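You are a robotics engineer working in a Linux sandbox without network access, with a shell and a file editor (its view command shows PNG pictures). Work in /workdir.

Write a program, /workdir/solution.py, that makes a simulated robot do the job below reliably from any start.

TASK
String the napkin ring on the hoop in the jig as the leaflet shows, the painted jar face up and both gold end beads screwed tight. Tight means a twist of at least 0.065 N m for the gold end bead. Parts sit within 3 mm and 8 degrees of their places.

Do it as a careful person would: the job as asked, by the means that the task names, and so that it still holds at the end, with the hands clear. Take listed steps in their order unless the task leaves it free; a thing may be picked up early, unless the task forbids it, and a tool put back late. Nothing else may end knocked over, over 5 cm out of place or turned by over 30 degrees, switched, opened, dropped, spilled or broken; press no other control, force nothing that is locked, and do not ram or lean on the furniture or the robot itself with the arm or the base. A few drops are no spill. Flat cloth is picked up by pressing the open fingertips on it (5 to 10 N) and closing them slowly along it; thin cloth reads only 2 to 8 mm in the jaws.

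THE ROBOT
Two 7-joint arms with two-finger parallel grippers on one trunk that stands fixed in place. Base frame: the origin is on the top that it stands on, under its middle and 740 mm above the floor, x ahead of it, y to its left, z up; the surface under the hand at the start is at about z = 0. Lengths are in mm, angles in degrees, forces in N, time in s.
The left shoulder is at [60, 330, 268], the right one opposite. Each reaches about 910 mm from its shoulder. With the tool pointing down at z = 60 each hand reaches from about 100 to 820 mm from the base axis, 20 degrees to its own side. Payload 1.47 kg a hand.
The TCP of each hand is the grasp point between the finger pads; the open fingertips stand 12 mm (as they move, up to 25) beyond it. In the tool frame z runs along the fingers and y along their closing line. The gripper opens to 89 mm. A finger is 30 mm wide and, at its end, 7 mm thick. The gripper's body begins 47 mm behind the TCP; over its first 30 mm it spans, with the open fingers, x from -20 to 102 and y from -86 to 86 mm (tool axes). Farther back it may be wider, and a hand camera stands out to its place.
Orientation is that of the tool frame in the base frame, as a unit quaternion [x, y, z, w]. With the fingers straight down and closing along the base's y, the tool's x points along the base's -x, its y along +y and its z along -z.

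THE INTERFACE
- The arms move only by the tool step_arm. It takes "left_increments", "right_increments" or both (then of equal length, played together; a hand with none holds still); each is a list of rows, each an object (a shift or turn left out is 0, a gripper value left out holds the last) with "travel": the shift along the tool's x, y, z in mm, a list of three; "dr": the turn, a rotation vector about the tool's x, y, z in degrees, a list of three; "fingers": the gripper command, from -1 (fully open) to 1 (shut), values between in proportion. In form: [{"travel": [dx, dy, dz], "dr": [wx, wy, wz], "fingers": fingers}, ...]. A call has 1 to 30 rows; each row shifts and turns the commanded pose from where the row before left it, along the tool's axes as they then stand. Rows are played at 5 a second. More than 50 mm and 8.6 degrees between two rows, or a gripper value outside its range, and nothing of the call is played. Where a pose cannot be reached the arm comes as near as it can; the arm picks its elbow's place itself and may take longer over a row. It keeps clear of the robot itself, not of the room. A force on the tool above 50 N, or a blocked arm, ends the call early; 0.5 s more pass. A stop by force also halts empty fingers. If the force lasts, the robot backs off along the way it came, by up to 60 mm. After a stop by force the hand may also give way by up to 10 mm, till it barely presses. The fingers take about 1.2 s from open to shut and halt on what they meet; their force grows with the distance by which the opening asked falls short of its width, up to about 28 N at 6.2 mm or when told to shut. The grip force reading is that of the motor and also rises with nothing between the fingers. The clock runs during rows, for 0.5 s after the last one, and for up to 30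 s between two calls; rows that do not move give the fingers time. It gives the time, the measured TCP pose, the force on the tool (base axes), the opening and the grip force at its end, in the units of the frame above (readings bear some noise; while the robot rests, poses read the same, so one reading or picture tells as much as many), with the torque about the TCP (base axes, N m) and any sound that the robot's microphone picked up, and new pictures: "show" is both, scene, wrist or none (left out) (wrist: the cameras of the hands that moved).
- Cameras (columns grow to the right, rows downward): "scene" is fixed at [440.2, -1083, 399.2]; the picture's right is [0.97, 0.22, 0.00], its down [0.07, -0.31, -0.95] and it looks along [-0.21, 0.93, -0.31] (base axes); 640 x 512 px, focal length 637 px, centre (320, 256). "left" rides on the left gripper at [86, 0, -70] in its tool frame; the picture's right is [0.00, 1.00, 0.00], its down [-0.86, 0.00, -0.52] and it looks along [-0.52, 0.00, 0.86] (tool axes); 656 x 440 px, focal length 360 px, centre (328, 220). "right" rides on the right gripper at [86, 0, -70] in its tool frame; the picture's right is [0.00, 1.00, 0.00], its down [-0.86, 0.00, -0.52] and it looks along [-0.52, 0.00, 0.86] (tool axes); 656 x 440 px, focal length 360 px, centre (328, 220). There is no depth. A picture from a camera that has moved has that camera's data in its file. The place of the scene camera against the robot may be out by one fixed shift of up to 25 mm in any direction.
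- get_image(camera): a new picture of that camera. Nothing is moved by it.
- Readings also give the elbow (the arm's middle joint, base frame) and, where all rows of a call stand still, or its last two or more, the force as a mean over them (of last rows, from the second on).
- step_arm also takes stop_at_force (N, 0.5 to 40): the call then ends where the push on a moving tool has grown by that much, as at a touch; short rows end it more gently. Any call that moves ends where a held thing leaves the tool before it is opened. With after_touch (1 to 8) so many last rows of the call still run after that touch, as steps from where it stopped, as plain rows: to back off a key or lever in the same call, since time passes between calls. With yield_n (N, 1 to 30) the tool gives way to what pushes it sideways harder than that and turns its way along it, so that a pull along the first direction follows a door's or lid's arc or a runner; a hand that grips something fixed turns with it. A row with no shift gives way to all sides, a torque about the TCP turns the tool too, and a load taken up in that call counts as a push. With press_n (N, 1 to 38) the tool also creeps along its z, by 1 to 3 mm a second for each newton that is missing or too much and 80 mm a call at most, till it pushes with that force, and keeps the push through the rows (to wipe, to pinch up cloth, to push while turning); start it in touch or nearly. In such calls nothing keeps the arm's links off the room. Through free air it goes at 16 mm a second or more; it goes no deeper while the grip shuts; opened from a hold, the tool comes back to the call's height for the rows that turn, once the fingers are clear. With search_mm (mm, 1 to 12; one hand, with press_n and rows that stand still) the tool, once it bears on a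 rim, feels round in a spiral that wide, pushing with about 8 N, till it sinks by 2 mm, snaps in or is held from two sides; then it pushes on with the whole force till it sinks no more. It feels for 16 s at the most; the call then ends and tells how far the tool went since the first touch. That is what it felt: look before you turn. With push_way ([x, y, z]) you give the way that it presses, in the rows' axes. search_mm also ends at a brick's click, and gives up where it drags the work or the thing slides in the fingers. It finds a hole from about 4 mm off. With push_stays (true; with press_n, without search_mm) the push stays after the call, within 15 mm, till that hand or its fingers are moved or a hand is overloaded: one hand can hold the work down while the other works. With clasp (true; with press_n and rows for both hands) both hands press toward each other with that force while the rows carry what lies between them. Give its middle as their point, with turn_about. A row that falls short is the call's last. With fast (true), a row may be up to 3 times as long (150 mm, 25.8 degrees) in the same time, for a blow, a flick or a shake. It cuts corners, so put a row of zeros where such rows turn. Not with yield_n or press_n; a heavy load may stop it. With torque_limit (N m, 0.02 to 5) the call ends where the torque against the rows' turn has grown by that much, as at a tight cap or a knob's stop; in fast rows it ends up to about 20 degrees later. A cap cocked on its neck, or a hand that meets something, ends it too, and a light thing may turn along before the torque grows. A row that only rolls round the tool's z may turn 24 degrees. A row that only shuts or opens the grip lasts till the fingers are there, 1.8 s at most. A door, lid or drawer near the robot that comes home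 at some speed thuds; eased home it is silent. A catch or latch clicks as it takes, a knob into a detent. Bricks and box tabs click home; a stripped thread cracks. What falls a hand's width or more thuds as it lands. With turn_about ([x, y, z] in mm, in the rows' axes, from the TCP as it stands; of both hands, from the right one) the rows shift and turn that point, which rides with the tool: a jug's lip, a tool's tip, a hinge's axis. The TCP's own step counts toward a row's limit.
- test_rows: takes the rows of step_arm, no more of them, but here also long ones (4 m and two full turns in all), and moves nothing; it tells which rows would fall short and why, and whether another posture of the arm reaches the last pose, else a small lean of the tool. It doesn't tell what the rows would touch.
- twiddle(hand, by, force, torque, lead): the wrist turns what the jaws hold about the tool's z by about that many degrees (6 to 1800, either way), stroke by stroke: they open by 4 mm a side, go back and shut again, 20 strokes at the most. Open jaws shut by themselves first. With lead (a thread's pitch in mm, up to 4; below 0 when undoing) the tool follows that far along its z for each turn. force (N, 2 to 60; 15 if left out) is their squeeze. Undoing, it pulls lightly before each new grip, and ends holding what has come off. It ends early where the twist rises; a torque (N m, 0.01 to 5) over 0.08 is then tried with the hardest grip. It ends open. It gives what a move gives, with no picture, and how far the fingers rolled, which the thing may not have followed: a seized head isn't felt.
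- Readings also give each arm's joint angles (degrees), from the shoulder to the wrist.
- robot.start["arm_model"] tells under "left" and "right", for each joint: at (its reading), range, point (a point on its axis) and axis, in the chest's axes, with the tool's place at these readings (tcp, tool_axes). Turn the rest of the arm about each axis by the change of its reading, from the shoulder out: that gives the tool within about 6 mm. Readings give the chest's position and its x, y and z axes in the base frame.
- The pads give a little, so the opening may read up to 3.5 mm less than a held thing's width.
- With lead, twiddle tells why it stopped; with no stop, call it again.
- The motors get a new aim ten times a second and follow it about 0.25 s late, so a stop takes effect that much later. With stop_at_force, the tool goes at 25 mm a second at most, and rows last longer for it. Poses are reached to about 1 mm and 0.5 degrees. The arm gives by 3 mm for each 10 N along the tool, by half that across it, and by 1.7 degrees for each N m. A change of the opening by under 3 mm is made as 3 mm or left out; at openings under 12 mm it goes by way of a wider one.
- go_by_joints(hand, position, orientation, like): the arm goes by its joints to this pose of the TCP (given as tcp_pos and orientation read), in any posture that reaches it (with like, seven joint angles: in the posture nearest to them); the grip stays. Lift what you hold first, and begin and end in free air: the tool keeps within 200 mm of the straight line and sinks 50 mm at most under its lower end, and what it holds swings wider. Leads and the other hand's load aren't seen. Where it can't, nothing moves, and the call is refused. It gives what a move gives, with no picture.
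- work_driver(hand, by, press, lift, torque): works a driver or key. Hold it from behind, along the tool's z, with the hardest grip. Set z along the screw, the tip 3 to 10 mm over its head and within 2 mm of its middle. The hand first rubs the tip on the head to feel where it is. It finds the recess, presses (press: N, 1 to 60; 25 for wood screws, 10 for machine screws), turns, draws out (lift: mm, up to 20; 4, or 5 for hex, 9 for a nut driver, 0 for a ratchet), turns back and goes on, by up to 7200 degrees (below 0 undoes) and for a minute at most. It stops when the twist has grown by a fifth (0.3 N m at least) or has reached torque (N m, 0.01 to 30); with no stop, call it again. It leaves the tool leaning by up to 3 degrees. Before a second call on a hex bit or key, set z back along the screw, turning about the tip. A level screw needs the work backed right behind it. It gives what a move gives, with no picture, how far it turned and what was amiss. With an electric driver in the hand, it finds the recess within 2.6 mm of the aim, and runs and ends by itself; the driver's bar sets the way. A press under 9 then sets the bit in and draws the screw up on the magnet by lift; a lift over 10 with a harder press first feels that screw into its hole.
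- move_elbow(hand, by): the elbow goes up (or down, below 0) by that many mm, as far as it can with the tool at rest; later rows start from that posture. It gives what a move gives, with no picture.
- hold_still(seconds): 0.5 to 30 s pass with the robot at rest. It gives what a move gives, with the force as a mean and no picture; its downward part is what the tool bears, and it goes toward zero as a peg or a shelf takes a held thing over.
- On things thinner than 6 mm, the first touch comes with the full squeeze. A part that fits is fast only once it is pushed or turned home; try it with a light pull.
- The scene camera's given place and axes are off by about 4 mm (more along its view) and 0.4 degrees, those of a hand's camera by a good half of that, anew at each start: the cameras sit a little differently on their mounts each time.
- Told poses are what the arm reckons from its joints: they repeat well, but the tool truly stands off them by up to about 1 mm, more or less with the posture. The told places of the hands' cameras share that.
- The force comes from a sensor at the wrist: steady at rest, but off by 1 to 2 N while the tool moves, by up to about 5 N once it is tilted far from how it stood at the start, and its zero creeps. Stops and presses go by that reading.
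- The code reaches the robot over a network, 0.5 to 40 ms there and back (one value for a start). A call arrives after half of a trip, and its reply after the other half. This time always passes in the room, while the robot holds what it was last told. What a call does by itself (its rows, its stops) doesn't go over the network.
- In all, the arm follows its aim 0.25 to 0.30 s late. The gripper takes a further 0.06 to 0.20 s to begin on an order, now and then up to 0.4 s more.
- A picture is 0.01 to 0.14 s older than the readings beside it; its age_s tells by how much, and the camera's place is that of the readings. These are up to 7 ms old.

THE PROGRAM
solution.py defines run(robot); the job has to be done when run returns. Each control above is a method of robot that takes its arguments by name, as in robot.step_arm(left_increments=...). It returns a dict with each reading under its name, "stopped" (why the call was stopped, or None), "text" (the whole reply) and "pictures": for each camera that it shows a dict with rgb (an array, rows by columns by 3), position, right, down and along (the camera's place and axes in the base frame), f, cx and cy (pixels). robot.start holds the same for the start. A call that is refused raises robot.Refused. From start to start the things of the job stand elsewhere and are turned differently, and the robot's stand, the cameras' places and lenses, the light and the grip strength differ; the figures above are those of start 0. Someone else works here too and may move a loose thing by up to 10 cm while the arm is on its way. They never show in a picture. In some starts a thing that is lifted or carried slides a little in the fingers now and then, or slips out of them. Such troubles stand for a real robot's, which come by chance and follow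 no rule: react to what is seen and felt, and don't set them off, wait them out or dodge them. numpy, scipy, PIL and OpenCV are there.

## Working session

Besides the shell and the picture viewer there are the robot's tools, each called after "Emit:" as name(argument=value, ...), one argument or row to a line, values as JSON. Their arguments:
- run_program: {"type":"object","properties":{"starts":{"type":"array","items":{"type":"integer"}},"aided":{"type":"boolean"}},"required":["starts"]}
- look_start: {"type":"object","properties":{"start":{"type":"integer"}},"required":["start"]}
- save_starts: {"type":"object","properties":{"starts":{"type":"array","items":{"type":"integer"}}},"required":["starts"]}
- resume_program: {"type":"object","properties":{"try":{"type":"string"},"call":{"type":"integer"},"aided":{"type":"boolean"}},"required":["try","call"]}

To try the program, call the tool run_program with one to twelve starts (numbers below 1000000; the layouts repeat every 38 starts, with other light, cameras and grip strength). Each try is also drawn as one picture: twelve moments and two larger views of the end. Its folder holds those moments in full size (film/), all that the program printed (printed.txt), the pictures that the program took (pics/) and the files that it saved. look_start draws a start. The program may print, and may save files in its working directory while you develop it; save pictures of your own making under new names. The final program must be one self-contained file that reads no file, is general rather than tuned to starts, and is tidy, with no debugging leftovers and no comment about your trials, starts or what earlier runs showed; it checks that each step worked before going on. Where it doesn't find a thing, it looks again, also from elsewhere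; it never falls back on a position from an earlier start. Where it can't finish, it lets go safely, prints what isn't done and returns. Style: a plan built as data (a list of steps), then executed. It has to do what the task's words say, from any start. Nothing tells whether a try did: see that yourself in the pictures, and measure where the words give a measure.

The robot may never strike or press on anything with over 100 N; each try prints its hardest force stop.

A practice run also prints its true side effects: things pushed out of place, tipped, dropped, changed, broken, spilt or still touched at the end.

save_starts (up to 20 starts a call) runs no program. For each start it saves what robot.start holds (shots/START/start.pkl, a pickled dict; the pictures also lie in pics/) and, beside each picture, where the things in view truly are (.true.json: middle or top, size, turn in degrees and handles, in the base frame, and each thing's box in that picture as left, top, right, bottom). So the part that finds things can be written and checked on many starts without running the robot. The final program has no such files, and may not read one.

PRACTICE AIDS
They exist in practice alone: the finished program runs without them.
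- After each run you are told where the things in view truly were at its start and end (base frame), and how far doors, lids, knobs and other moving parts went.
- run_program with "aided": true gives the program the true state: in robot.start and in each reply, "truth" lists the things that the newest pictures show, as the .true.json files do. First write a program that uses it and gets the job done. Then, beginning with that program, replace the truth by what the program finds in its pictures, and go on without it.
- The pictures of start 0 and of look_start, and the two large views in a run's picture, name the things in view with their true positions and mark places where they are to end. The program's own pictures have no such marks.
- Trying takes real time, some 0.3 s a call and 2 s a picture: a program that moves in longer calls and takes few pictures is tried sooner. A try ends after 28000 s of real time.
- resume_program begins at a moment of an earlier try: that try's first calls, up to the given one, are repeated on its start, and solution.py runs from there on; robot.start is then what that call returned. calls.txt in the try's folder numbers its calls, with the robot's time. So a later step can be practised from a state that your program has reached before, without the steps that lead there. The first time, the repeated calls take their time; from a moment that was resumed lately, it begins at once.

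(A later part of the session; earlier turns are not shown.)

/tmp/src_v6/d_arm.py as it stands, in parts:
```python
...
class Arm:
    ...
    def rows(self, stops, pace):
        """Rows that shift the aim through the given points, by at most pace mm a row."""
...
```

```bash
cd /workdir && cat src/c2_find.py; cat sm.sh
```

```text
# ---------------------------------------------------------------- finding things from above

# Mean and spread of each material's tones.
TONES = {"table": ((-0.1, 0.0, 0.0), (0.45, 0.045, 0.045)),
         "floor": ((-0.2, 0.60, -0.45), (0.6, 0.15, 0.15)),
         "wood": ((-0.05, 0.33, -0.43), (0.3, 0.06, 0.07)),
         "jig": ((-0.58, 0.35, -0.30), (0.2, 0.06, 0.06)),
         "brass": ((0.15, 0.25, -0.65), (0.4, 0.10, 0.20)),
         "ink": ((-0.15, 0.08, 0.22), (0.3, 0.06, 0.16)),
         "white": ((0.28, 0.16, -0.16), (0.18, 0.05, 0.045)),
         "blue": ((-0.52, 0.07, 0.09), (0.2, 0.045, 0.05)),
         "gold": ((-0.22, 0.31, -0.88), (0.3, 0.08, 0.22)),
         "pink": ((-0.2, 0.70, 0.10), (0.25, 0.10, 0.08))}
RADIUS = {"blue": 9.0, "white": 9.0, "pink": 9.0, "gold": 7.0}
AREA = np.array([[-60.0, -660.0], [980.0, 660.0]])
POSTS = np.array([[-35.0, 0.0, 81.0], [35.0, 0.0, 81.0]])
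STAND = np.array([[x, y, z] for x in (-210, 210) for y, z in ((-96.5, 0), (96.5, 0), (38.5, 265))], float)
BOARDS = {"bead board": ((75, 52), grid([-50, 0, 50], [-26, 26], [0])),
          "medallion board": ((60, 62), grid([-35, 35], [-27, 27], [0]))}


def likeness(tones, *kinds, slack=(1, 1, 1)):
    """From 0 to 1: how well tones match the best of these materials."""
    misses = [(tones - np.float32(mean)) ** 2 @ np.float32(np.multiply(spread, slack) ** -2)
              for mean, spread in map(TONES.get, kinds)]
    return np.nan_to_num(np.exp(-0.2 * np.min(misses, 0)))


def patch(x, y, hollow=(0, 0)):
    """Points that fill a rectangle, given by its half sides, but for a hollow in its middle."""
    points = grid(np.arange(1 - x, x, 2), np.arange(1 - y, y, 2))
    return points[(np.abs(points) > hollow).any(1)]


def disc(radius, hollow=0.0):
    points = grid(*[np.arange(-int(radius), radius + 0.1)] * 2)
    return points[(norm(points) <= radius) & (norm(points) >= hollow)]


class Chart:
    """Maps of the table top, merged from several views."""

    def __init__(self, views, step, area=AREA):
        self.views, self.step, self.corner = views, step, area[0]
        xs, ys = (np.arange(low, high, step) for low, high in area.T)
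        self.points = grid(xs, ys, [0]).reshape(len(xs), len(ys), 3)
        self.layers = {}

    def tones(self, z):
        """What the views show at height z, on average."""
        if z not in self.layers:
            shown = np.array([view.at_points(self.points + z * UP) for view in self.views])
            count = np.float32(np.sum(~np.isnan(shown), 0))
            self.layers[z] = np.nansum(shown, 0) / np.where(count > 0, count, np.nan)
        return self.layers[z]

    def map(self, z, *kinds):
        return likeness(self.tones(z), *kinds)

    def solid(self, z):
        """Where no view sees through height z to the table or the floor."""
        shown = np.array([view.at_points(self.points + z * UP) for view in self.views])
        return (1 - likeness(shown, "table", "floor").max(0)) * ~np.isnan(shown[..., 0]).all(0)

    def mean(self, image, points, yaw=0.0):
        """At every place, a map's mean over a pattern of points round it."""
        cells = points @ turn("z", yaw)[:2, :2].T / self.step
        half = int(np.abs(cells).max()) + 1
        kernel = np.histogram2d(*cells.T, bins=[np.arange(-half - 0.5, half + 1)] * 2)[0]
        return cv2.filter2D(image, -1, kernel / len(points), borderType=cv2.BORDER_CONSTANT)

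    def peak(self, score):
        return self.points[np.unravel_index(np.argmax(score), score.shape)].copy(), score.max()

    def match(self, parts, yaws):
        """The place and turn at which a thing's parts (map, points, weight) fit best, and how well."""
        def best(yaw):
            at, score = self.peak(sum(weight * self.mean(image, points, yaw) for image, points, weight in parts))
            return Frame(at, yaw), score

        coarse = max(map(best, yaws), key=lambda found: found[1])[0].yaw
        return max(map(best, coarse + np.linspace(-0.6, 0.6, 7) * (yaws[1] - yaws[0])), key=lambda found: found[1])

    def inside(self, frame, x, y):
        return (np.abs(frame.local(self.points)[..., :2]) < [x, y]).all(-1)


def find_stand(views):
    chart = Chart(views, 5.0)
    low, high = chart.solid(0), chart.solid(240)
    rim = patch(230, 116, (212, 98))
    return chart.match([(low, patch(210, 96), 1), (low, patch(210, 10) - [0, 86], 0.5),
                        (low, rim[rim[:, 1] < 0], -1), (high, patch(205, 6) + [0, 30], 0.5)], np.arange(0, 360, 6))


def find_jig(chart):
    dark, brass = chart.map(28, "jig"), chart.map(2, "brass")
    plates = np.vstack([patch(8, 11) + [x, 0] for x in (-61, 61)])
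    return chart.match([(dark, patch(49, 18), 1), (dark, patch(65, 34, (55, 24)), -1), (brass, plates, 0.7)],
                       np.arange(0, 180, 6))


def fit_board(views, board, x, y):
    """A board's place, made exact by its outline: the foot of the sides that face a camera, the top of the others."""
    out = np.repeat(ring(4), 12, 0)
    along = np.cross(UP, out)
    points = (out + along * np.tile(np.linspace(-0.9, 0.9, 12), 4)[:, None]) * [x, y, 0]

    def outline(place):
        frame, outlines = Frame(np.r_[place[:2], 0], place[2]), []
        for view in views:
            edge = points + np.outer(np.sum(out * (frame.local(view.at) - points), 1) < 0, 8 * UP)
            outlines.append((view.project(frame.place(edge)), view.project(frame.place(edge + along))))
        return outlines

    guess = np.r_[board.at[:2], board.yaw]
    place, _ = fit_outline(outline, [view.rgb for view in views], guess, (4, 4, 4), (5, 3, 2), 4)
    return Frame(np.r_[place[:2], 0], place[2])


def find_boards(chart):
    wood, table, found = chart.map(8, "wood"), chart.map(8, "table"), {}
    while len(found) < len(BOARDS):
        fits = {name: chart.match([(wood, patch(x, y), 0.5), (wood - table, patch(x, y, (x - 8, y - 8)), 0.25),
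                                   (table - wood, patch(x + 8, y + 8, (x, y)), 0.25)], np.arange(0, 180, 6))
                for name, ((x, y), _) in BOARDS.items() if name not in found}
        name = max(fits, key=lambda name: fits[name][1])
        found[name] = fits[name]
        wood = np.where(chart.inside(fits[name][0], *BOARDS[name][0]), 0, wood)
    return found


def find_table(chart):
    """A map of how far inside the table's edges each place lies, and points of its bare top well inside them."""
    bare = chart.mean(chart.map(0, "table"), disc(15)) > 0.5
    labels, _ = ndimage.label(bare)
    top = np.argwhere(labels == 1 + np.argmax(np.bincount(labels.ravel())[1:]))
    inside = cv2.fillConvexPoly(np.zeros(bare.shape, np.uint8), cv2.convexHull(np.int32(top[:, ::-1])), 1)
    depth = ndimage.distance_transform_edt(np.pad(inside, 1))[1:-1, 1:-1] * chart.step
    return depth, chart.points[::9, ::9][((depth > 100) & ndimage.binary_erosion(bare, iterations=12))[::9, ::9]]


def find_medallion(chart):
    eyelets = np.vstack([disc(7) + [x, 0] for x in (-35, 35)])
    fits = []
    for z in (24, 13, 4):
        white, ink = chart.map(z, "white"), chart.map(z, "ink")
        gold = likeness(chart.tones(z), "gold", slack=(3, 2, 1)) - chart.map(z, "wood", "table")
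        frame, score = chart.match([(ink, disc(14), 1), (white, disc(25, 20), 1), (white + ink, disc(38, 31), -1),
                                    (gold, eyelets, 0.5)], np.arange(0, 180, 10))
        fits.append((Frame(frame.at + z * UP, frame.yaw), score))
    return max(fits, key=lambda found: found[1])


def find_beads(chart, kind, taken):
    """Likely places of beads of a kind, with their scores, best first; none within the mask taken."""
    radius, heights, scores = RADIUS[kind], (7, 15, 22), []
    around = [disc(3.5) + way[:2] * (radius + 7) for way in ring(8)]
    for z in heights:
        tones = chart.tones(z)
        like = likeness(cv2.GaussianBlur(tones, (3, 3), 1), kind)
        alike, ground = (np.sort([chart.mean(image, side) for side in around], 0)
                         for image in (like, likeness(tones, "table", "wood")))
        scores.append((chart.mean(like, disc(radius - 2)) - alike[-2]) * np.clip(2 * ground[3:6].mean(0), 0, 1))
    score, found = np.where(taken, 0, np.max(scores, 0)), []
    while score.max() > 0.1 and len(found) < 5:
        at, value = chart.peak(score)
        here = norm(chart.points - at)
        found.append((at + heights[np.argmax(np.array(scores)[:, here == 0])] * UP, value))
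        score[here < 1.7 * radius] = 0
    return found
#!/bin/bash
# condensed log: sm.sh RUN [width] [from_t] [to_t]
grep -v "fit_ball\|> set_out\|> find_post\|> lower\|> take\|> inspect\|swing .*False\|!! thread\|!! set_out" runs/$1/dev.txt | awk -v a=${3:-0} -v b=${4:-99999} '$1>=a && $1<=b' | sed 's/: the force on the tool.*//; s/ (12 12 12)//; s/  */ /g; s/\[ /[/g; s/ \]/]/g; s/ tilt 0 az -180//g; s/stopped in row \([0-9]*\) ([a-z]* hand)/row\1/' | cut -c1-${2:-170}
```

```bash
cd /workdir && cp solution.py /tmp/final_b.py && rm -rf /tmp/src_v7 && cp -r src /tmp/src_v7
```

```text
(no output)
```

Emit:
run_program(
  starts=[761,763,764,766,769,771,772,775,776,777,778,779],
  aided=false,
)

```text
start 761: the program ran to its end; ended at 1107 s after 667 calls; force stops 0; side effects: none; picture: runs/042_start761/film.png
truly, at the start (base frame, mm): white bead middle [682.0, 62.0, 16.0], turned -138.0 degrees; blue bead middle [690.0, 161.0, 8.0], turned 149.0 degrees; blue bead middle [756.0, 9.0, 8.0], turned 79.0 degrees; white bead middle [479.0, 43.0, 8.0], turned -77.0 degrees; jar medallion middle [209.0, 23.0, 22.0], turned 179.0 degrees; gold end bead middle [362.0, 47.0, 6.0], turned 133.0 degrees; gold end bead middle [312.0, 179.0, 6.0], turned 12.0 degrees; napkin ring leaflet middle [515.0, -140.0, 133.0], turned 175.0 degrees; brass hoop middle [435.0, 80.0, 46.0], turned 180.0 degrees; medallion board middle [209.0, 50.0, 10.0], turned 179.0 degrees; pink bead middle [598.0, 99.0, 22.0], turned 175.0 degrees; pink bead middle [644.0, 43.0, 22.0], turned 175.0 degrees; bead board middle [646.0, 69.0, 12.0], turned 175.0 degrees
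truly, at the end (base frame, mm): white bead middle [401.0, 80.0, 63.0], turned 87.0 degrees; blue bead middle [471.0, 80.0, 46.0], turned -97.0 degrees; white bead middle [470.0, 80.0, 63.0], turned 18.0 degrees; jar medallion middle [435.0, 80.0, 73.0], turned 180.0 degrees; gold end bead middle [400.0, 80.0, 81.0], turned -41.0 degrees; gold end bead middle [470.0, 80.0, 81.0], turned 39.0 degrees
thread a blue bead on the first post: the blue part is no longer where it was
The napkin ring is strung and both end beads are tight.

start 763: the program ran to its end; ended at 1021 s after 584 calls; force stops 0; side effects: none; picture: runs/042_start763/film.png
truly, at the start (base frame, mm): white bead middle [727.0, 196.0, 8.0], turned 91.0 degrees; blue bead middle [611.0, 155.0, 16.0], turned -79.0 degrees; blue bead middle [786.0, -25.0, 8.0], turned -137.0 degrees; white bead middle [588.0, 3.0, 8.0], turned 148.0 degrees; jar medallion middle [398.0, 38.0, 22.0], turned -180.0 degrees; gold end bead middle [399.0, 162.0, 6.0], turned 0.0 degrees; gold end bead middle [330.0, 4.0, 6.0], turned 62.0 degrees; napkin ring leaflet middle [518.0, -188.0, 133.0], turned 162.0 degrees; pink bead middle [578.0, 188.0, 22.0], turned -154.0 degrees; medallion board middle [398.0, 65.0, 10.0], turned -180.0 degrees; brass hoop middle [535.0, 80.0, 46.0], turned 180.0 degrees; pink bead middle [645.0, 164.0, 22.0], turned -154.0 degrees; bead board middle [634.0, 187.0, 12.0], turned -154.0 degrees
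truly, at the end (base frame, mm): white bead middle [570.0, 80.0, 63.0], turned -52.0 degrees; blue bead middle [500.0, 80.0, 46.0], turned -52.0 degrees; blue bead middle [571.0, 81.0, 46.0], turned -49.0 degrees; white bead middle [501.0, 80.0, 62.0], turned -51.0 degrees; jar medallion middle [536.0, 80.0, 73.0], turned -180.0 degrees; gold end bead middle [570.0, 80.0, 81.0], turned -28.0 degrees; gold end bead middle [500.0, 80.0, 81.0], turned -87.0 degrees
thread a blue bead on the second post: there is no clear way for the arm
The napkin ring is strung and both end beads are tight.

start 764: the program ran to its end; ended at 950 s after 556 calls; force stops 0; side effects: none; picture: runs/042_start764/film.png
truly, at the start (base frame, mm): white bead middle [244.0, 303.0, 22.0], turned -76.0 degrees; blue bead middle [256.0, 255.0, 22.0], turned -76.0 degrees; blue bead middle [294.0, 316.0, 22.0], turned -76.0 degrees; white bead middle [345.0, 208.0, 16.0], turned 66.0 degrees; jar medallion middle [135.0, -141.0, 22.0], turned -53.0 degrees; napkin ring leaflet middle [512.0, 69.0, 133.0], turned -88.0 degrees; pink bead middle [307.0, 268.0, 22.0], turned -76.0 degrees; bead board middle [281.0, 261.0, 12.0], turned -76.0 degrees; pink bead middle [269.0, 207.0, 22.0], turned -76.0 degrees; brass hoop middle [220.0, 35.0, 46.0], turned -90.0 degrees
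truly, at the end (base frame, mm): white bead middle [221.0, 71.0, 63.0], turned -15.0 degrees; blue bead middle [220.0, 0.0, 46.0], turned -79.0 degrees; white bead middle [221.0, 1.0, 63.0], turned -60.0 degrees; jar medallion middle [221.0, 36.0, 73.0], turned -90.0 degrees; gold end bead middle [220.0, 0.0, 81.0], turned 19.0 degrees; gold end bead middle [220.0, 70.0, 81.0], turned 135.0 degrees
The napkin ring is strung and both end beads are tight.

start 766: the program ran to its end; ended at 966 s after 566 calls; force stops 0; side effects: none; picture: runs/042_start766/film.png
truly, at the start (base frame, mm): white bead middle [702.0, 198.0, 22.0], turned 169.0 degrees; blue bead middle [653.0, 207.0, 22.0], turned 169.0 degrees; blue bead middle [708.0, 125.0, 16.0], turned -12.0 degrees; white bead middle [449.0, 125.0, 8.0], turned 7.0 degrees; jar medallion middle [357.0, 108.0, 22.0], turned -173.0 degrees; gold end bead middle [571.0, 40.0, 6.0], turned 27.0 degrees; gold end bead middle [260.0, 84.0, 6.0], turned 149.0 degrees; napkin ring leaflet middle [595.0, -182.0, 133.0], turned 167.0 degrees; brass hoop middle [535.0, 80.0, 46.0], turned 180.0 degrees; medallion board middle [354.0, 135.0, 10.0], turned -173.0 degrees; pink bead middle [603.0, 217.0, 22.0], turned 169.0 degrees; pink bead middle [643.0, 156.0, 22.0], turned 169.0 degrees; bead board middle [648.0, 182.0, 12.0], turned 169.0 degrees
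truly, at the end (base frame, mm): white bead middle [571.0, 80.0, 63.0], turned -178.0 degrees; blue bead middle [571.0, 79.0, 46.0], turned 93.0 degrees; white bead middle [501.0, 80.0, 63.0], turned -127.0 degrees; jar medallion middle [536.0, 80.0, 73.0], turned -179.0 degrees; gold end bead middle [500.0, 80.0, 81.0], turned -6.0 degrees; gold end bead middle [570.0, 80.0, 81.0], turned -150.0 degrees
The napkin ring is strung and both end beads are tight.

start 769: the program ran to its end; ended at 896 s after 516 calls; force stops 0; side effects: none; picture: runs/042_start769/film.png
truly, at the start (base frame, mm): white bead middle [237.0, -95.0, 22.0], turned 4.0 degrees; blue bead middle [310.0, -171.0, 8.0], turned -61.0 degrees; blue bead middle [207.0, 1.0, 8.0], turned -123.0 degrees; white bead middle [448.0, -25.0, 8.0], turned 35.0 degrees; jar medallion middle [695.0, -58.0, 22.0], turned -7.0 degrees; gold end bead middle [557.0, 23.0, 6.0], turned -110.0 degrees; gold end bead middle [578.0, 55.0, 6.0], turned -81.0 degrees; napkin ring leaflet middle [558.0, 189.0, 133.0], turned 1.0 degrees; pink bead middle [337.0, -89.0, 22.0], turned 4.0 degrees; brass hoop middle [465.0, -80.0, 46.0], turned 0.0 degrees; pink bead middle [283.0, -40.0, 22.0], turned 4.0 degrees; bead board middle [285.0, -66.0, 12.0], turned 4.0 degrees; medallion board middle [692.0, -84.0, 10.0], turned -7.0 degrees
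truly, at the end (base frame, mm): white bead middle [500.0, -80.0, 63.0], turned 78.0 degrees; blue bead middle [431.0, -79.0, 46.0], turned 38.0 degrees; blue bead middle [500.0, -79.0, 46.0], turned -97.0 degrees; white bead middle [430.0, -79.0, 63.0], turned 45.0 degrees; jar medallion middle [466.0, -80.0, 73.0], turned -1.0 degrees; gold end bead middle [430.0, -80.0, 81.0], turned -61.0 degrees; gold end bead middle [500.0, -80.0, 81.0], turned 128.0 degrees
The napkin ring is strung and both end beads are tight.

start 771: the program ran to its end; ended at 1425 s after 790 calls; force stops 0; side effects: none; picture: runs/042_start771/film.png
truly, at the start (base frame, mm): white bead middle [108.0, -164.0, 16.0], turned 59.0 degrees; blue bead middle [87.0, 4.0, 8.0], turned -74.0 degrees; white bead middle [194.0, -166.0, 22.0], turned -34.0 degrees; jar medallion middle [405.0, -373.0, 22.0], turned -63.0 degrees; gold end bead middle [249.0, -447.0, 6.0], turned 87.0 degrees; gold end bead middle [284.0, -406.0, 6.0], turned -47.0 degrees; napkin ring leaflet middle [439.0, -65.0, 133.0], turned -28.0 degrees; pink bead middle [152.0, -138.0, 22.0], turned -34.0 degrees; brass hoop middle [237.0, -279.0, 46.0], turned -45.0 degrees; pink bead middle [164.0, -209.0, 22.0], turned -34.0 degrees; bead board middle [138.0, -160.0, 12.0], turned -34.0 degrees; medallion board middle [380.0, -385.0, 10.0], turned -63.0 degrees
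truly, at the end (base frame, mm): white bead middle [212.0, -254.0, 63.0], turned 80.0 degrees; blue bead middle [261.0, -304.0, 46.0], turned 180.0 degrees; blue bead middle [212.0, -255.0, 46.0], turned 16.0 degrees; white bead middle [262.0, -304.0, 63.0], turned 82.0 degrees; jar medallion middle [237.0, -278.0, 73.0], turned -45.0 degrees; gold end bead middle [262.0, -304.0, 81.0], turned 104.0 degrees; gold end bead middle [212.0, -255.0, 81.0], turned 6.0 degrees
set the gold end beads out clear of the hoop: there is no clear way for the arm
set the gold end beads out clear of the hoop: there is no clear way for the arm
thread a blue bead on the second post: there is no clear way for the arm
The napkin ring is strung and both end beads are tight.

start 772: the program ran to its end; ended at 1069 s after 635 calls; force stops 0; side effects: none; picture: runs/042_start772/film.png
truly, at the start (base frame, mm): white bead middle [589.0, 152.0, 8.0], turned -136.0 degrees; blue bead middle [752.0, 154.0, 22.0], turned -179.0 degrees; blue bead middle [823.0, 82.0, 16.0], turned 146.0 degrees; white bead middle [438.0, 55.0, 8.0], turned 81.0 degrees; jar medallion middle [345.0, 41.0, 22.0], turned -177.0 degrees; gold end bead middle [525.0, 0.0, 6.0], turned 0.0 degrees; gold end bead middle [275.0, 174.0, 6.0], turned 5.0 degrees; napkin ring leaflet middle [555.0, -145.0, 133.0], turned 180.0 degrees; brass hoop middle [535.0, 80.0, 46.0], turned 180.0 degrees; medallion board middle [344.0, 68.0, 10.0], turned -177.0 degrees; pink bead middle [702.0, 154.0, 22.0], turned -179.0 degrees; pink bead middle [752.0, 102.0, 22.0], turned -179.0 degrees; bead board middle [752.0, 128.0, 12.0], turned -179.0 degrees
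truly, at the end (base frame, mm): white bead middle [500.0, 79.0, 63.0], turned -98.0 degrees; blue bead middle [501.0, 79.0, 46.0], turned 151.0 degrees; blue bead middle [571.0, 80.0, 46.0], turned -51.0 degrees; white bead middle [570.0, 80.0, 63.0], turned -52.0 degrees; jar medallion middle [536.0, 79.0, 73.0], turned -180.0 degrees; gold end bead middle [570.0, 80.0, 81.0], turned -50.0 degrees; gold end bead middle [500.0, 80.0, 81.0], turned 120.0 degrees
set a gold end bead on the first post: the gold part is no longer where it was
The napkin ring is strung and both end beads are tight.

start 775: the program ran to its end; ended at 1336 s after 792 calls; force stops 0; side effects: none; picture: runs/042_start775/film.png
truly, at the start (base frame, mm): white bead middle [688.0, 147.0, 8.0], turned 131.0 degrees; blue bead middle [707.0, 72.0, 16.0], turned -4.0 degrees; blue bead middle [817.0, -15.0, 8.0], turned -177.0 degrees; white bead middle [524.0, 18.0, 8.0], turned -18.0 degrees; jar medallion middle [329.0, 143.0, 22.0], turned 173.0 degrees; gold end bead middle [437.0, 82.0, 6.0], turned -113.0 degrees; gold end bead middle [288.0, -39.0, 6.0], turned 163.0 degrees; napkin ring leaflet middle [672.0, -151.0, 133.0], turned 180.0 degrees; medallion board middle [332.0, 170.0, 10.0], turned 173.0 degrees; brass hoop middle [535.0, 80.0, 46.0], turned 180.0 degrees; pink bead middle [646.0, 89.0, 22.0], turned 178.0 degrees; pink bead middle [695.0, 36.0, 22.0], turned 178.0 degrees; bead board middle [695.0, 62.0, 12.0], turned 178.0 degrees
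truly, at the end (base frame, mm): white bead middle [501.0, 80.0, 63.0], turned 101.0 degrees; blue bead middle [501.0, 80.0, 46.0], turned -52.0 degrees; blue bead middle [571.0, 80.0, 46.0], turned 153.0 degrees; white bead middle [571.0, 80.0, 63.0], turned -18.0 degrees; jar medallion middle [535.0, 80.0, 73.0], turned -180.0 degrees; gold end bead middle [570.0, 80.0, 81.0], turned 29.0 degrees; gold end bead middle [500.0, 80.0, 81.0], turned -145.0 degrees
thread a white bead on the second post: no white part is to be seen
The napkin ring is strung and both end beads are tight.

start 776: the program ran to its end; ended at 1156 s after 667 calls; force stops 0; side effects: none; picture: runs/042_start776/film.png
truly, at the start (base frame, mm): white bead middle [477.0, 425.0, 8.0], turned 31.0 degrees; blue bead middle [348.0, 426.0, 22.0], turned -149.0 degrees; blue bead middle [507.0, 316.0, 8.0], turned 43.0 degrees; white bead middle [380.0, 248.0, 8.0], turned 84.0 degrees; jar medallion middle [128.0, 100.0, 22.0], turned -158.0 degrees; gold end bead middle [325.0, 287.0, 6.0], turned 26.0 degrees; gold end bead middle [191.0, 317.0, 6.0], turned 137.0 degrees; napkin ring leaflet middle [497.0, 69.0, 133.0], turned -133.0 degrees; pink bead middle [374.0, 381.0, 22.0], turned -149.0 degrees; pink bead middle [305.0, 401.0, 22.0], turned -149.0 degrees; brass hoop middle [251.0, 223.0, 46.0], turned -135.0 degrees; bead board middle [361.0, 404.0, 12.0], turned -149.0 degrees; medallion board middle [118.0, 125.0, 10.0], turned -158.0 degrees
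truly, at the end (base frame, mm): white bead middle [227.0, 198.0, 63.0], turned 3.0 degrees; blue bead middle [276.0, 248.0, 46.0], turned 16.0 degrees; blue bead middle [226.0, 199.0, 46.0], turned 23.0 degrees; white bead middle [276.0, 248.0, 63.0], turned 129.0 degrees; jar medallion middle [251.0, 223.0, 73.0], turned -135.0 degrees; gold end bead middle [226.0, 198.0, 81.0], turned -177.0 degrees; gold end bead middle [275.0, 248.0, 81.0], turned 43.0 degrees
set the gold end beads out clear of the hoop: no gold part is to be seen
The napkin ring is strung and both end beads are tight.

start 777: the program ran to its end; ended at 917 s after 523 calls; force stops 0; side effects: none; picture: runs/042_start777/film.png
truly, at the start (base frame, mm): white bead middle [177.0, -145.0, 22.0], turned 6.0 degrees; blue bead middle [226.0, -140.0, 22.0], turned 6.0 degrees; blue bead middle [138.0, -14.0, 8.0], turned 146.0 degrees; white bead middle [378.0, -77.0, 8.0], turned -45.0 degrees; jar medallion middle [624.0, -116.0, 22.0], turned -28.0 degrees; gold end bead middle [410.0, -9.0, 6.0], turned 81.0 degrees; gold end bead middle [738.0, -177.0, 6.0], turned 119.0 degrees; napkin ring leaflet middle [567.0, 200.0, 133.0], turned 5.0 degrees; brass hoop middle [465.0, -80.0, 46.0], turned 0.0 degrees; pink bead middle [276.0, -135.0, 22.0], turned 6.0 degrees; medallion board middle [611.0, -140.0, 10.0], turned -28.0 degrees; pink bead middle [221.0, -88.0, 22.0], turned 6.0 degrees; bead board middle [224.0, -114.0, 12.0], turned 6.0 degrees
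truly, at the end (base frame, mm): white bead middle [431.0, -80.0, 63.0], turned 63.0 degrees; blue bead middle [500.0, -79.0, 46.0], turned 49.0 degrees; blue bead middle [431.0, -79.0, 46.0], turned -35.0 degrees; white bead middle [501.0, -80.0, 63.0], turned -143.0 degrees; jar medallion middle [466.0, -80.0, 73.0], turned -1.0 degrees; gold end bead middle [500.0, -80.0, 81.0], turned 118.0 degrees; gold end bead middle [430.0, -80.0, 81.0], turned -67.0 degrees
The napkin ring is strung and both end beads are tight.

start 778: the program ran to its end; ended at 1473 s after 824 calls; force stops 0; side effects: none; picture: runs/042_start778/film.png
truly, at the start (base frame, mm): white bead middle [116.0, -31.0, 22.0], turned -26.0 degrees; blue bead middle [73.0, 27.0, 8.0], turned -135.0 degrees; white bead middle [406.0, -143.0, 8.0], turned 10.0 degrees; jar medallion middle [470.0, -252.0, 22.0], turned -27.0 degrees; gold end bead middle [252.0, -192.0, 6.0], turned 62.0 degrees; gold end bead middle [563.0, -320.0, 6.0], turned -128.0 degrees; napkin ring leaflet middle [575.0, -106.0, 133.0], turned -49.0 degrees; medallion board middle [458.0, -276.0, 10.0], turned -27.0 degrees; brass hoop middle [308.0, -209.0, 46.0], turned -45.0 degrees; bead board middle [172.0, -29.0, 12.0], turned -26.0 degrees
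truly, at the end (base frame, mm): white bead middle [284.0, -184.0, 63.0], turned -106.0 degrees; blue bead middle [333.0, -234.0, 46.0], turned -2.0 degrees; white bead middle [333.0, -234.0, 63.0], turned 92.0 degrees; jar medallion middle [308.0, -209.0, 73.0], turned -45.0 degrees; gold end bead middle [283.0, -184.0, 81.0], turned 128.0 degrees; gold end bead middle [333.0, -233.0, 81.0], turned 31.0 degrees
thread a blue bead on the second post: there is no clear way for the arm
thread a white bead on the second post: the white part has slipped in the fingers
thread a white bead on the second post: no white part is to be seen
The napkin ring is strung and both end beads are tight.

start 779: the program ran to its end; ended at 988 s after 574 calls; force stops 0; side effects: none; picture: runs/042_start779/film.png
truly, at the start (base frame, mm): white bead middle [110.0, 17.0, 22.0], turned -54.0 degrees; blue bead middle [140.0, -23.0, 22.0], turned -54.0 degrees; blue bead middle [184.0, 100.0, 8.0], turned 10.0 degrees; white bead middle [392.0, -153.0, 8.0], turned 175.0 degrees; jar medallion middle [397.0, -326.0, 22.0], turned -62.0 degrees; gold end bead middle [325.0, -238.0, 6.0], turned 22.0 degrees; gold end bead middle [365.0, -407.0, 14.0], turned -62.0 degrees; napkin ring leaflet middle [483.0, 25.0, 133.0], turned -30.0 degrees; medallion board middle [373.0, -339.0, 10.0], turned -62.0 degrees; brass hoop middle [272.0, -173.0, 46.0], turned -45.0 degrees; pink bead middle [182.0, 7.0, 22.0], turned -54.0 degrees
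truly, at the end (base frame, mm): white bead middle [247.0, -147.0, 63.0], turned 125.0 degrees; blue bead middle [298.0, -197.0, 46.0], turned -54.0 degrees; white bead middle [297.0, -197.0, 63.0], turned 175.0 degrees; jar medallion middle [273.0, -172.0, 73.0], turned -45.0 degrees; gold end bead middle [247.0, -148.0, 81.0], turned -54.0 degrees; gold end bead middle [297.0, -198.0, 81.0], turned 35.0 degrees
The napkin ring is strung and both end beads are tight.
```

```bash
cd /workdir && ls runs/042_start761 runs/042_start761/film; ls runs/042_start761/pics | tail -8; cat > t_end.py <<'EOF'
import sys,glob,cv2,numpy as np,json
run=sys.argv[1]; rows=[]
for d in sorted(glob.glob(f'runs/{run}_start*')):
    ps=sorted(glob.glob(d+'/pics/*.png'),key=lambda p:int(p.split('/')[-1].split('_')[0]))
    ims=[]
    for p in ps[-2:]:
        im=cv2.imread(p)[110:330,218:438].copy(); ims.append(im)
    im=np.hstack(ims); cv2.putText(im,d.split('start')[-1],(4,18),0,0.6,(0,255,255),2); rows.append(im)
while len(rows)%3: rows.append(rows[0]*0)
cv2.imwrite('/tmp/end.png',np.vstack([np.hstack(rows[i:i+3]) for i in range(0,len(rows),3)]))
EOF
python t_end.py 042
```

```text
runs/042_start761:
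calls.txt
film
film.png
pics
printed.txt
solution.py

runs/042_start761/film:
00_0s.png
01_35s.png
02_81s.png
03_134s.png
04_188s.png
05_261s.png
06_372s.png
07_516s.png
08_669s.png
09_824s.png
10_963s.png
11_1107s.png
665_left.json
665_left.png
667_left.json
667_left.png
716_left.json
716_left.png
718_left.json
718_left.png
```

View /tmp/end.png

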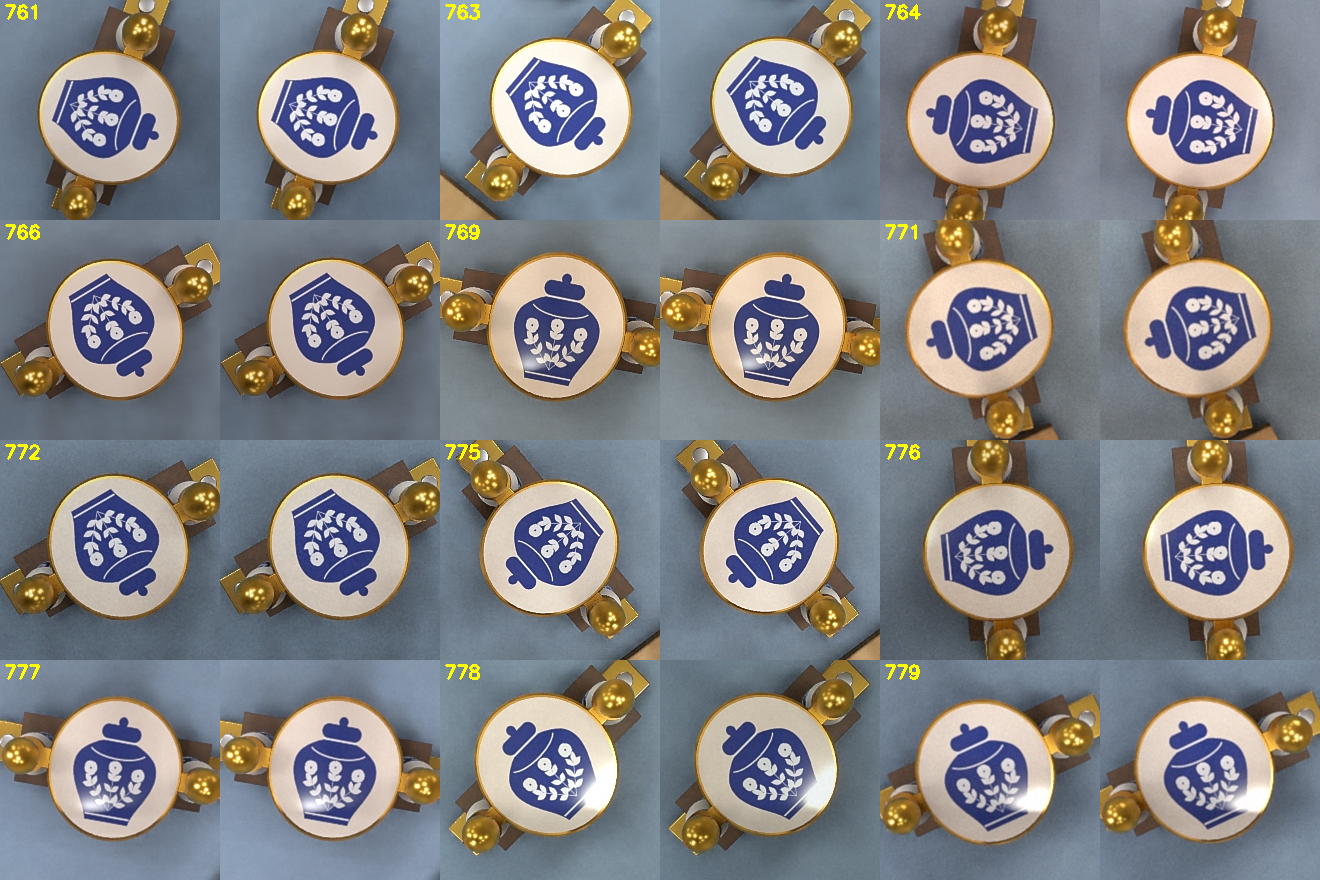

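```bash
cd /workdir && tail -5 runs/042_start761/calls.txt | cut -c1-400; grep -c . runs/042_start761/calls.txt; grep -i "torque" runs/042_start761/calls.txt | tail -5 | cut -c1-400; cat > t_end2.py <<'EOF'
import sys,glob,cv2,numpy as np,json,re
run=sys.argv[1]; rows=[]
for d in sorted(glob.glob(f'runs/{run}_start*')):
    im=cv2.imread(d+'/film.png'); 
    p=sorted(glob.glob(d+'/film/11_*'))[0]; im=cv2.imread(p)
    print(d,im.shape)
    rows.append(cv2.resize(im,(440,352),interpolation=cv2.INTER_AREA)); cv2.putText(rows[-1],d.split('start')[-1],(4,18),0,0.6,(0,255,255),2)
while len(rows)%3: rows.append(rows[0]*0)
cv2.imwrite('/tmp/end2.png',np.vstack([np.hstack(rows[i:i+3]) for i in range(0,len(rows),3)]))
EOF
python t_end2.py 042
```

```text
663 1101.4 s go_by_joints
664 1102.8 s go_by_joints
665 1104.0 s go_by_joints
666 1105.2 s go_by_joints
667 1106.5 s go_by_joints
667
runs/042_start761 (400, 640, 3)
runs/042_start763 (400, 640, 3)
runs/042_start764 (400, 640, 3)
runs/042_start766 (400, 640, 3)
runs/042_start769 (400, 640, 3)
runs/042_start771 (400, 640, 3)
runs/042_start772 (400, 640, 3)
runs/042_start775 (400, 640, 3)
runs/042_start776 (400, 640, 3)
runs/042_start777 (400, 640, 3)
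runs/042_start778 (400, 640, 3)
runs/042_start779 (400, 640, 3)
```

View /tmp/end2.png

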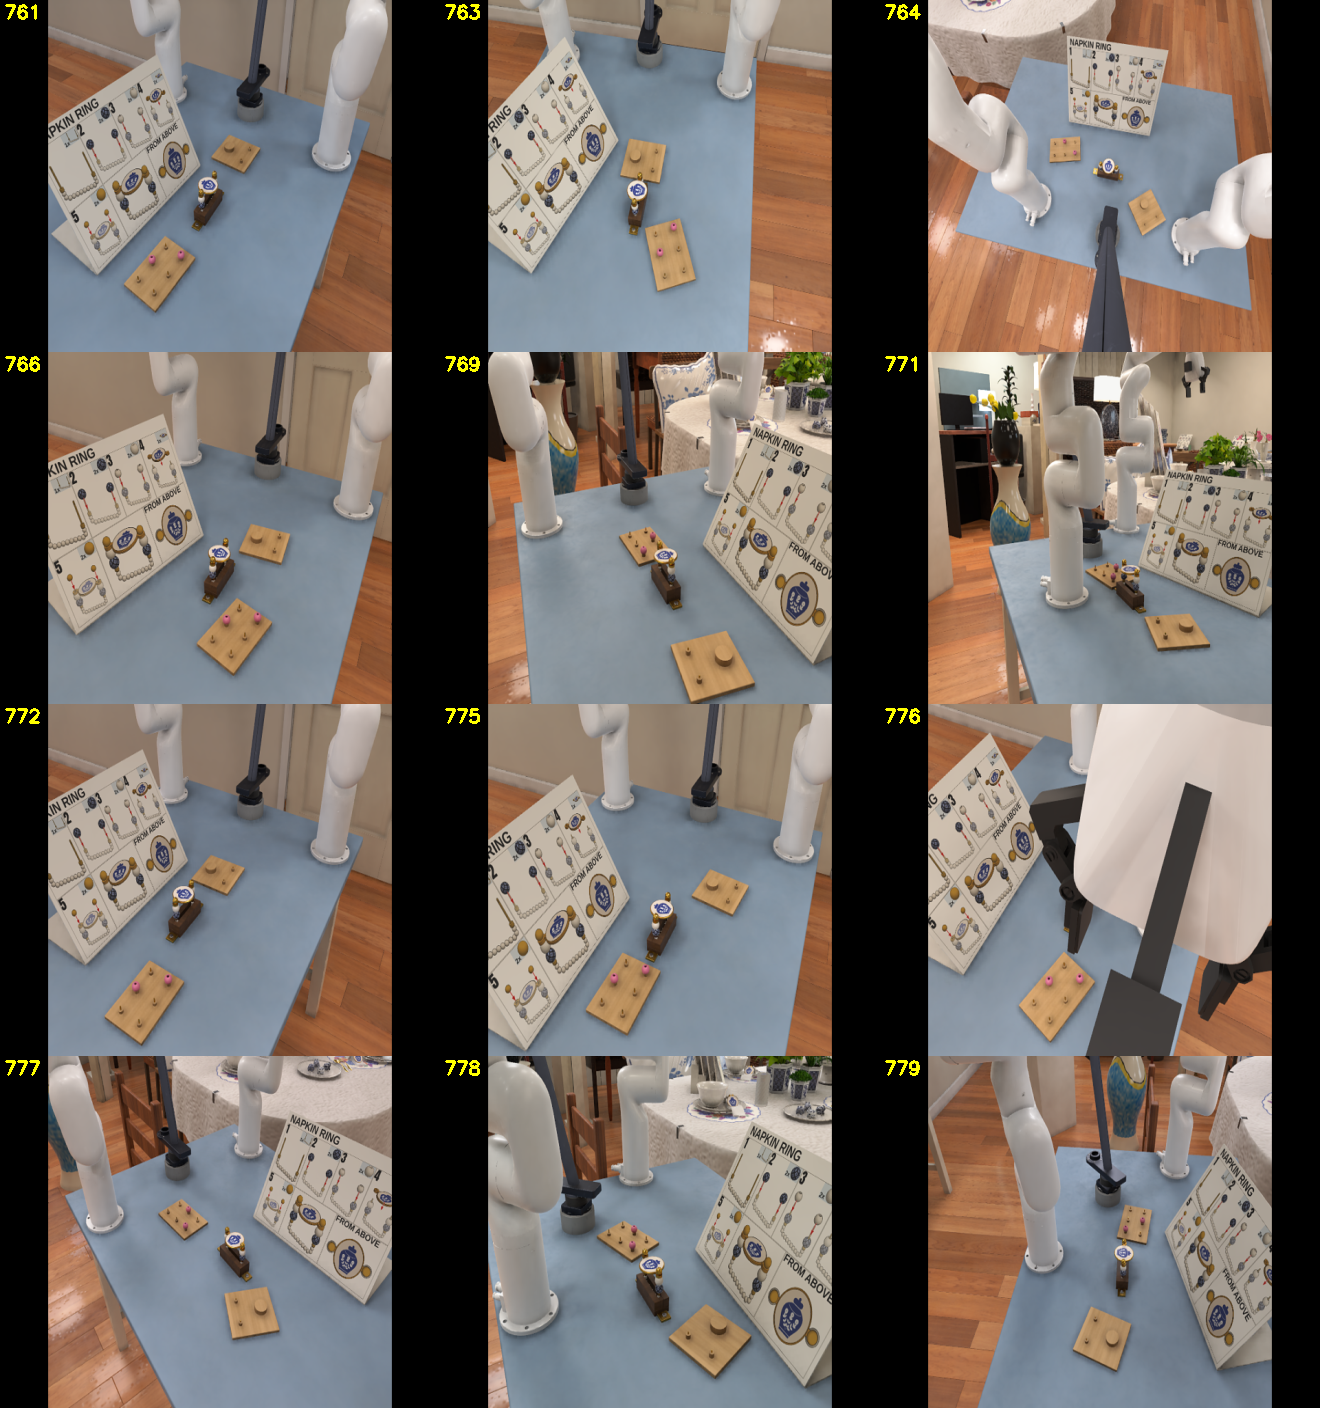

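```bash
cd /workdir && cmp solution.py /tmp/final_b.py
```

```text
(no output)
```

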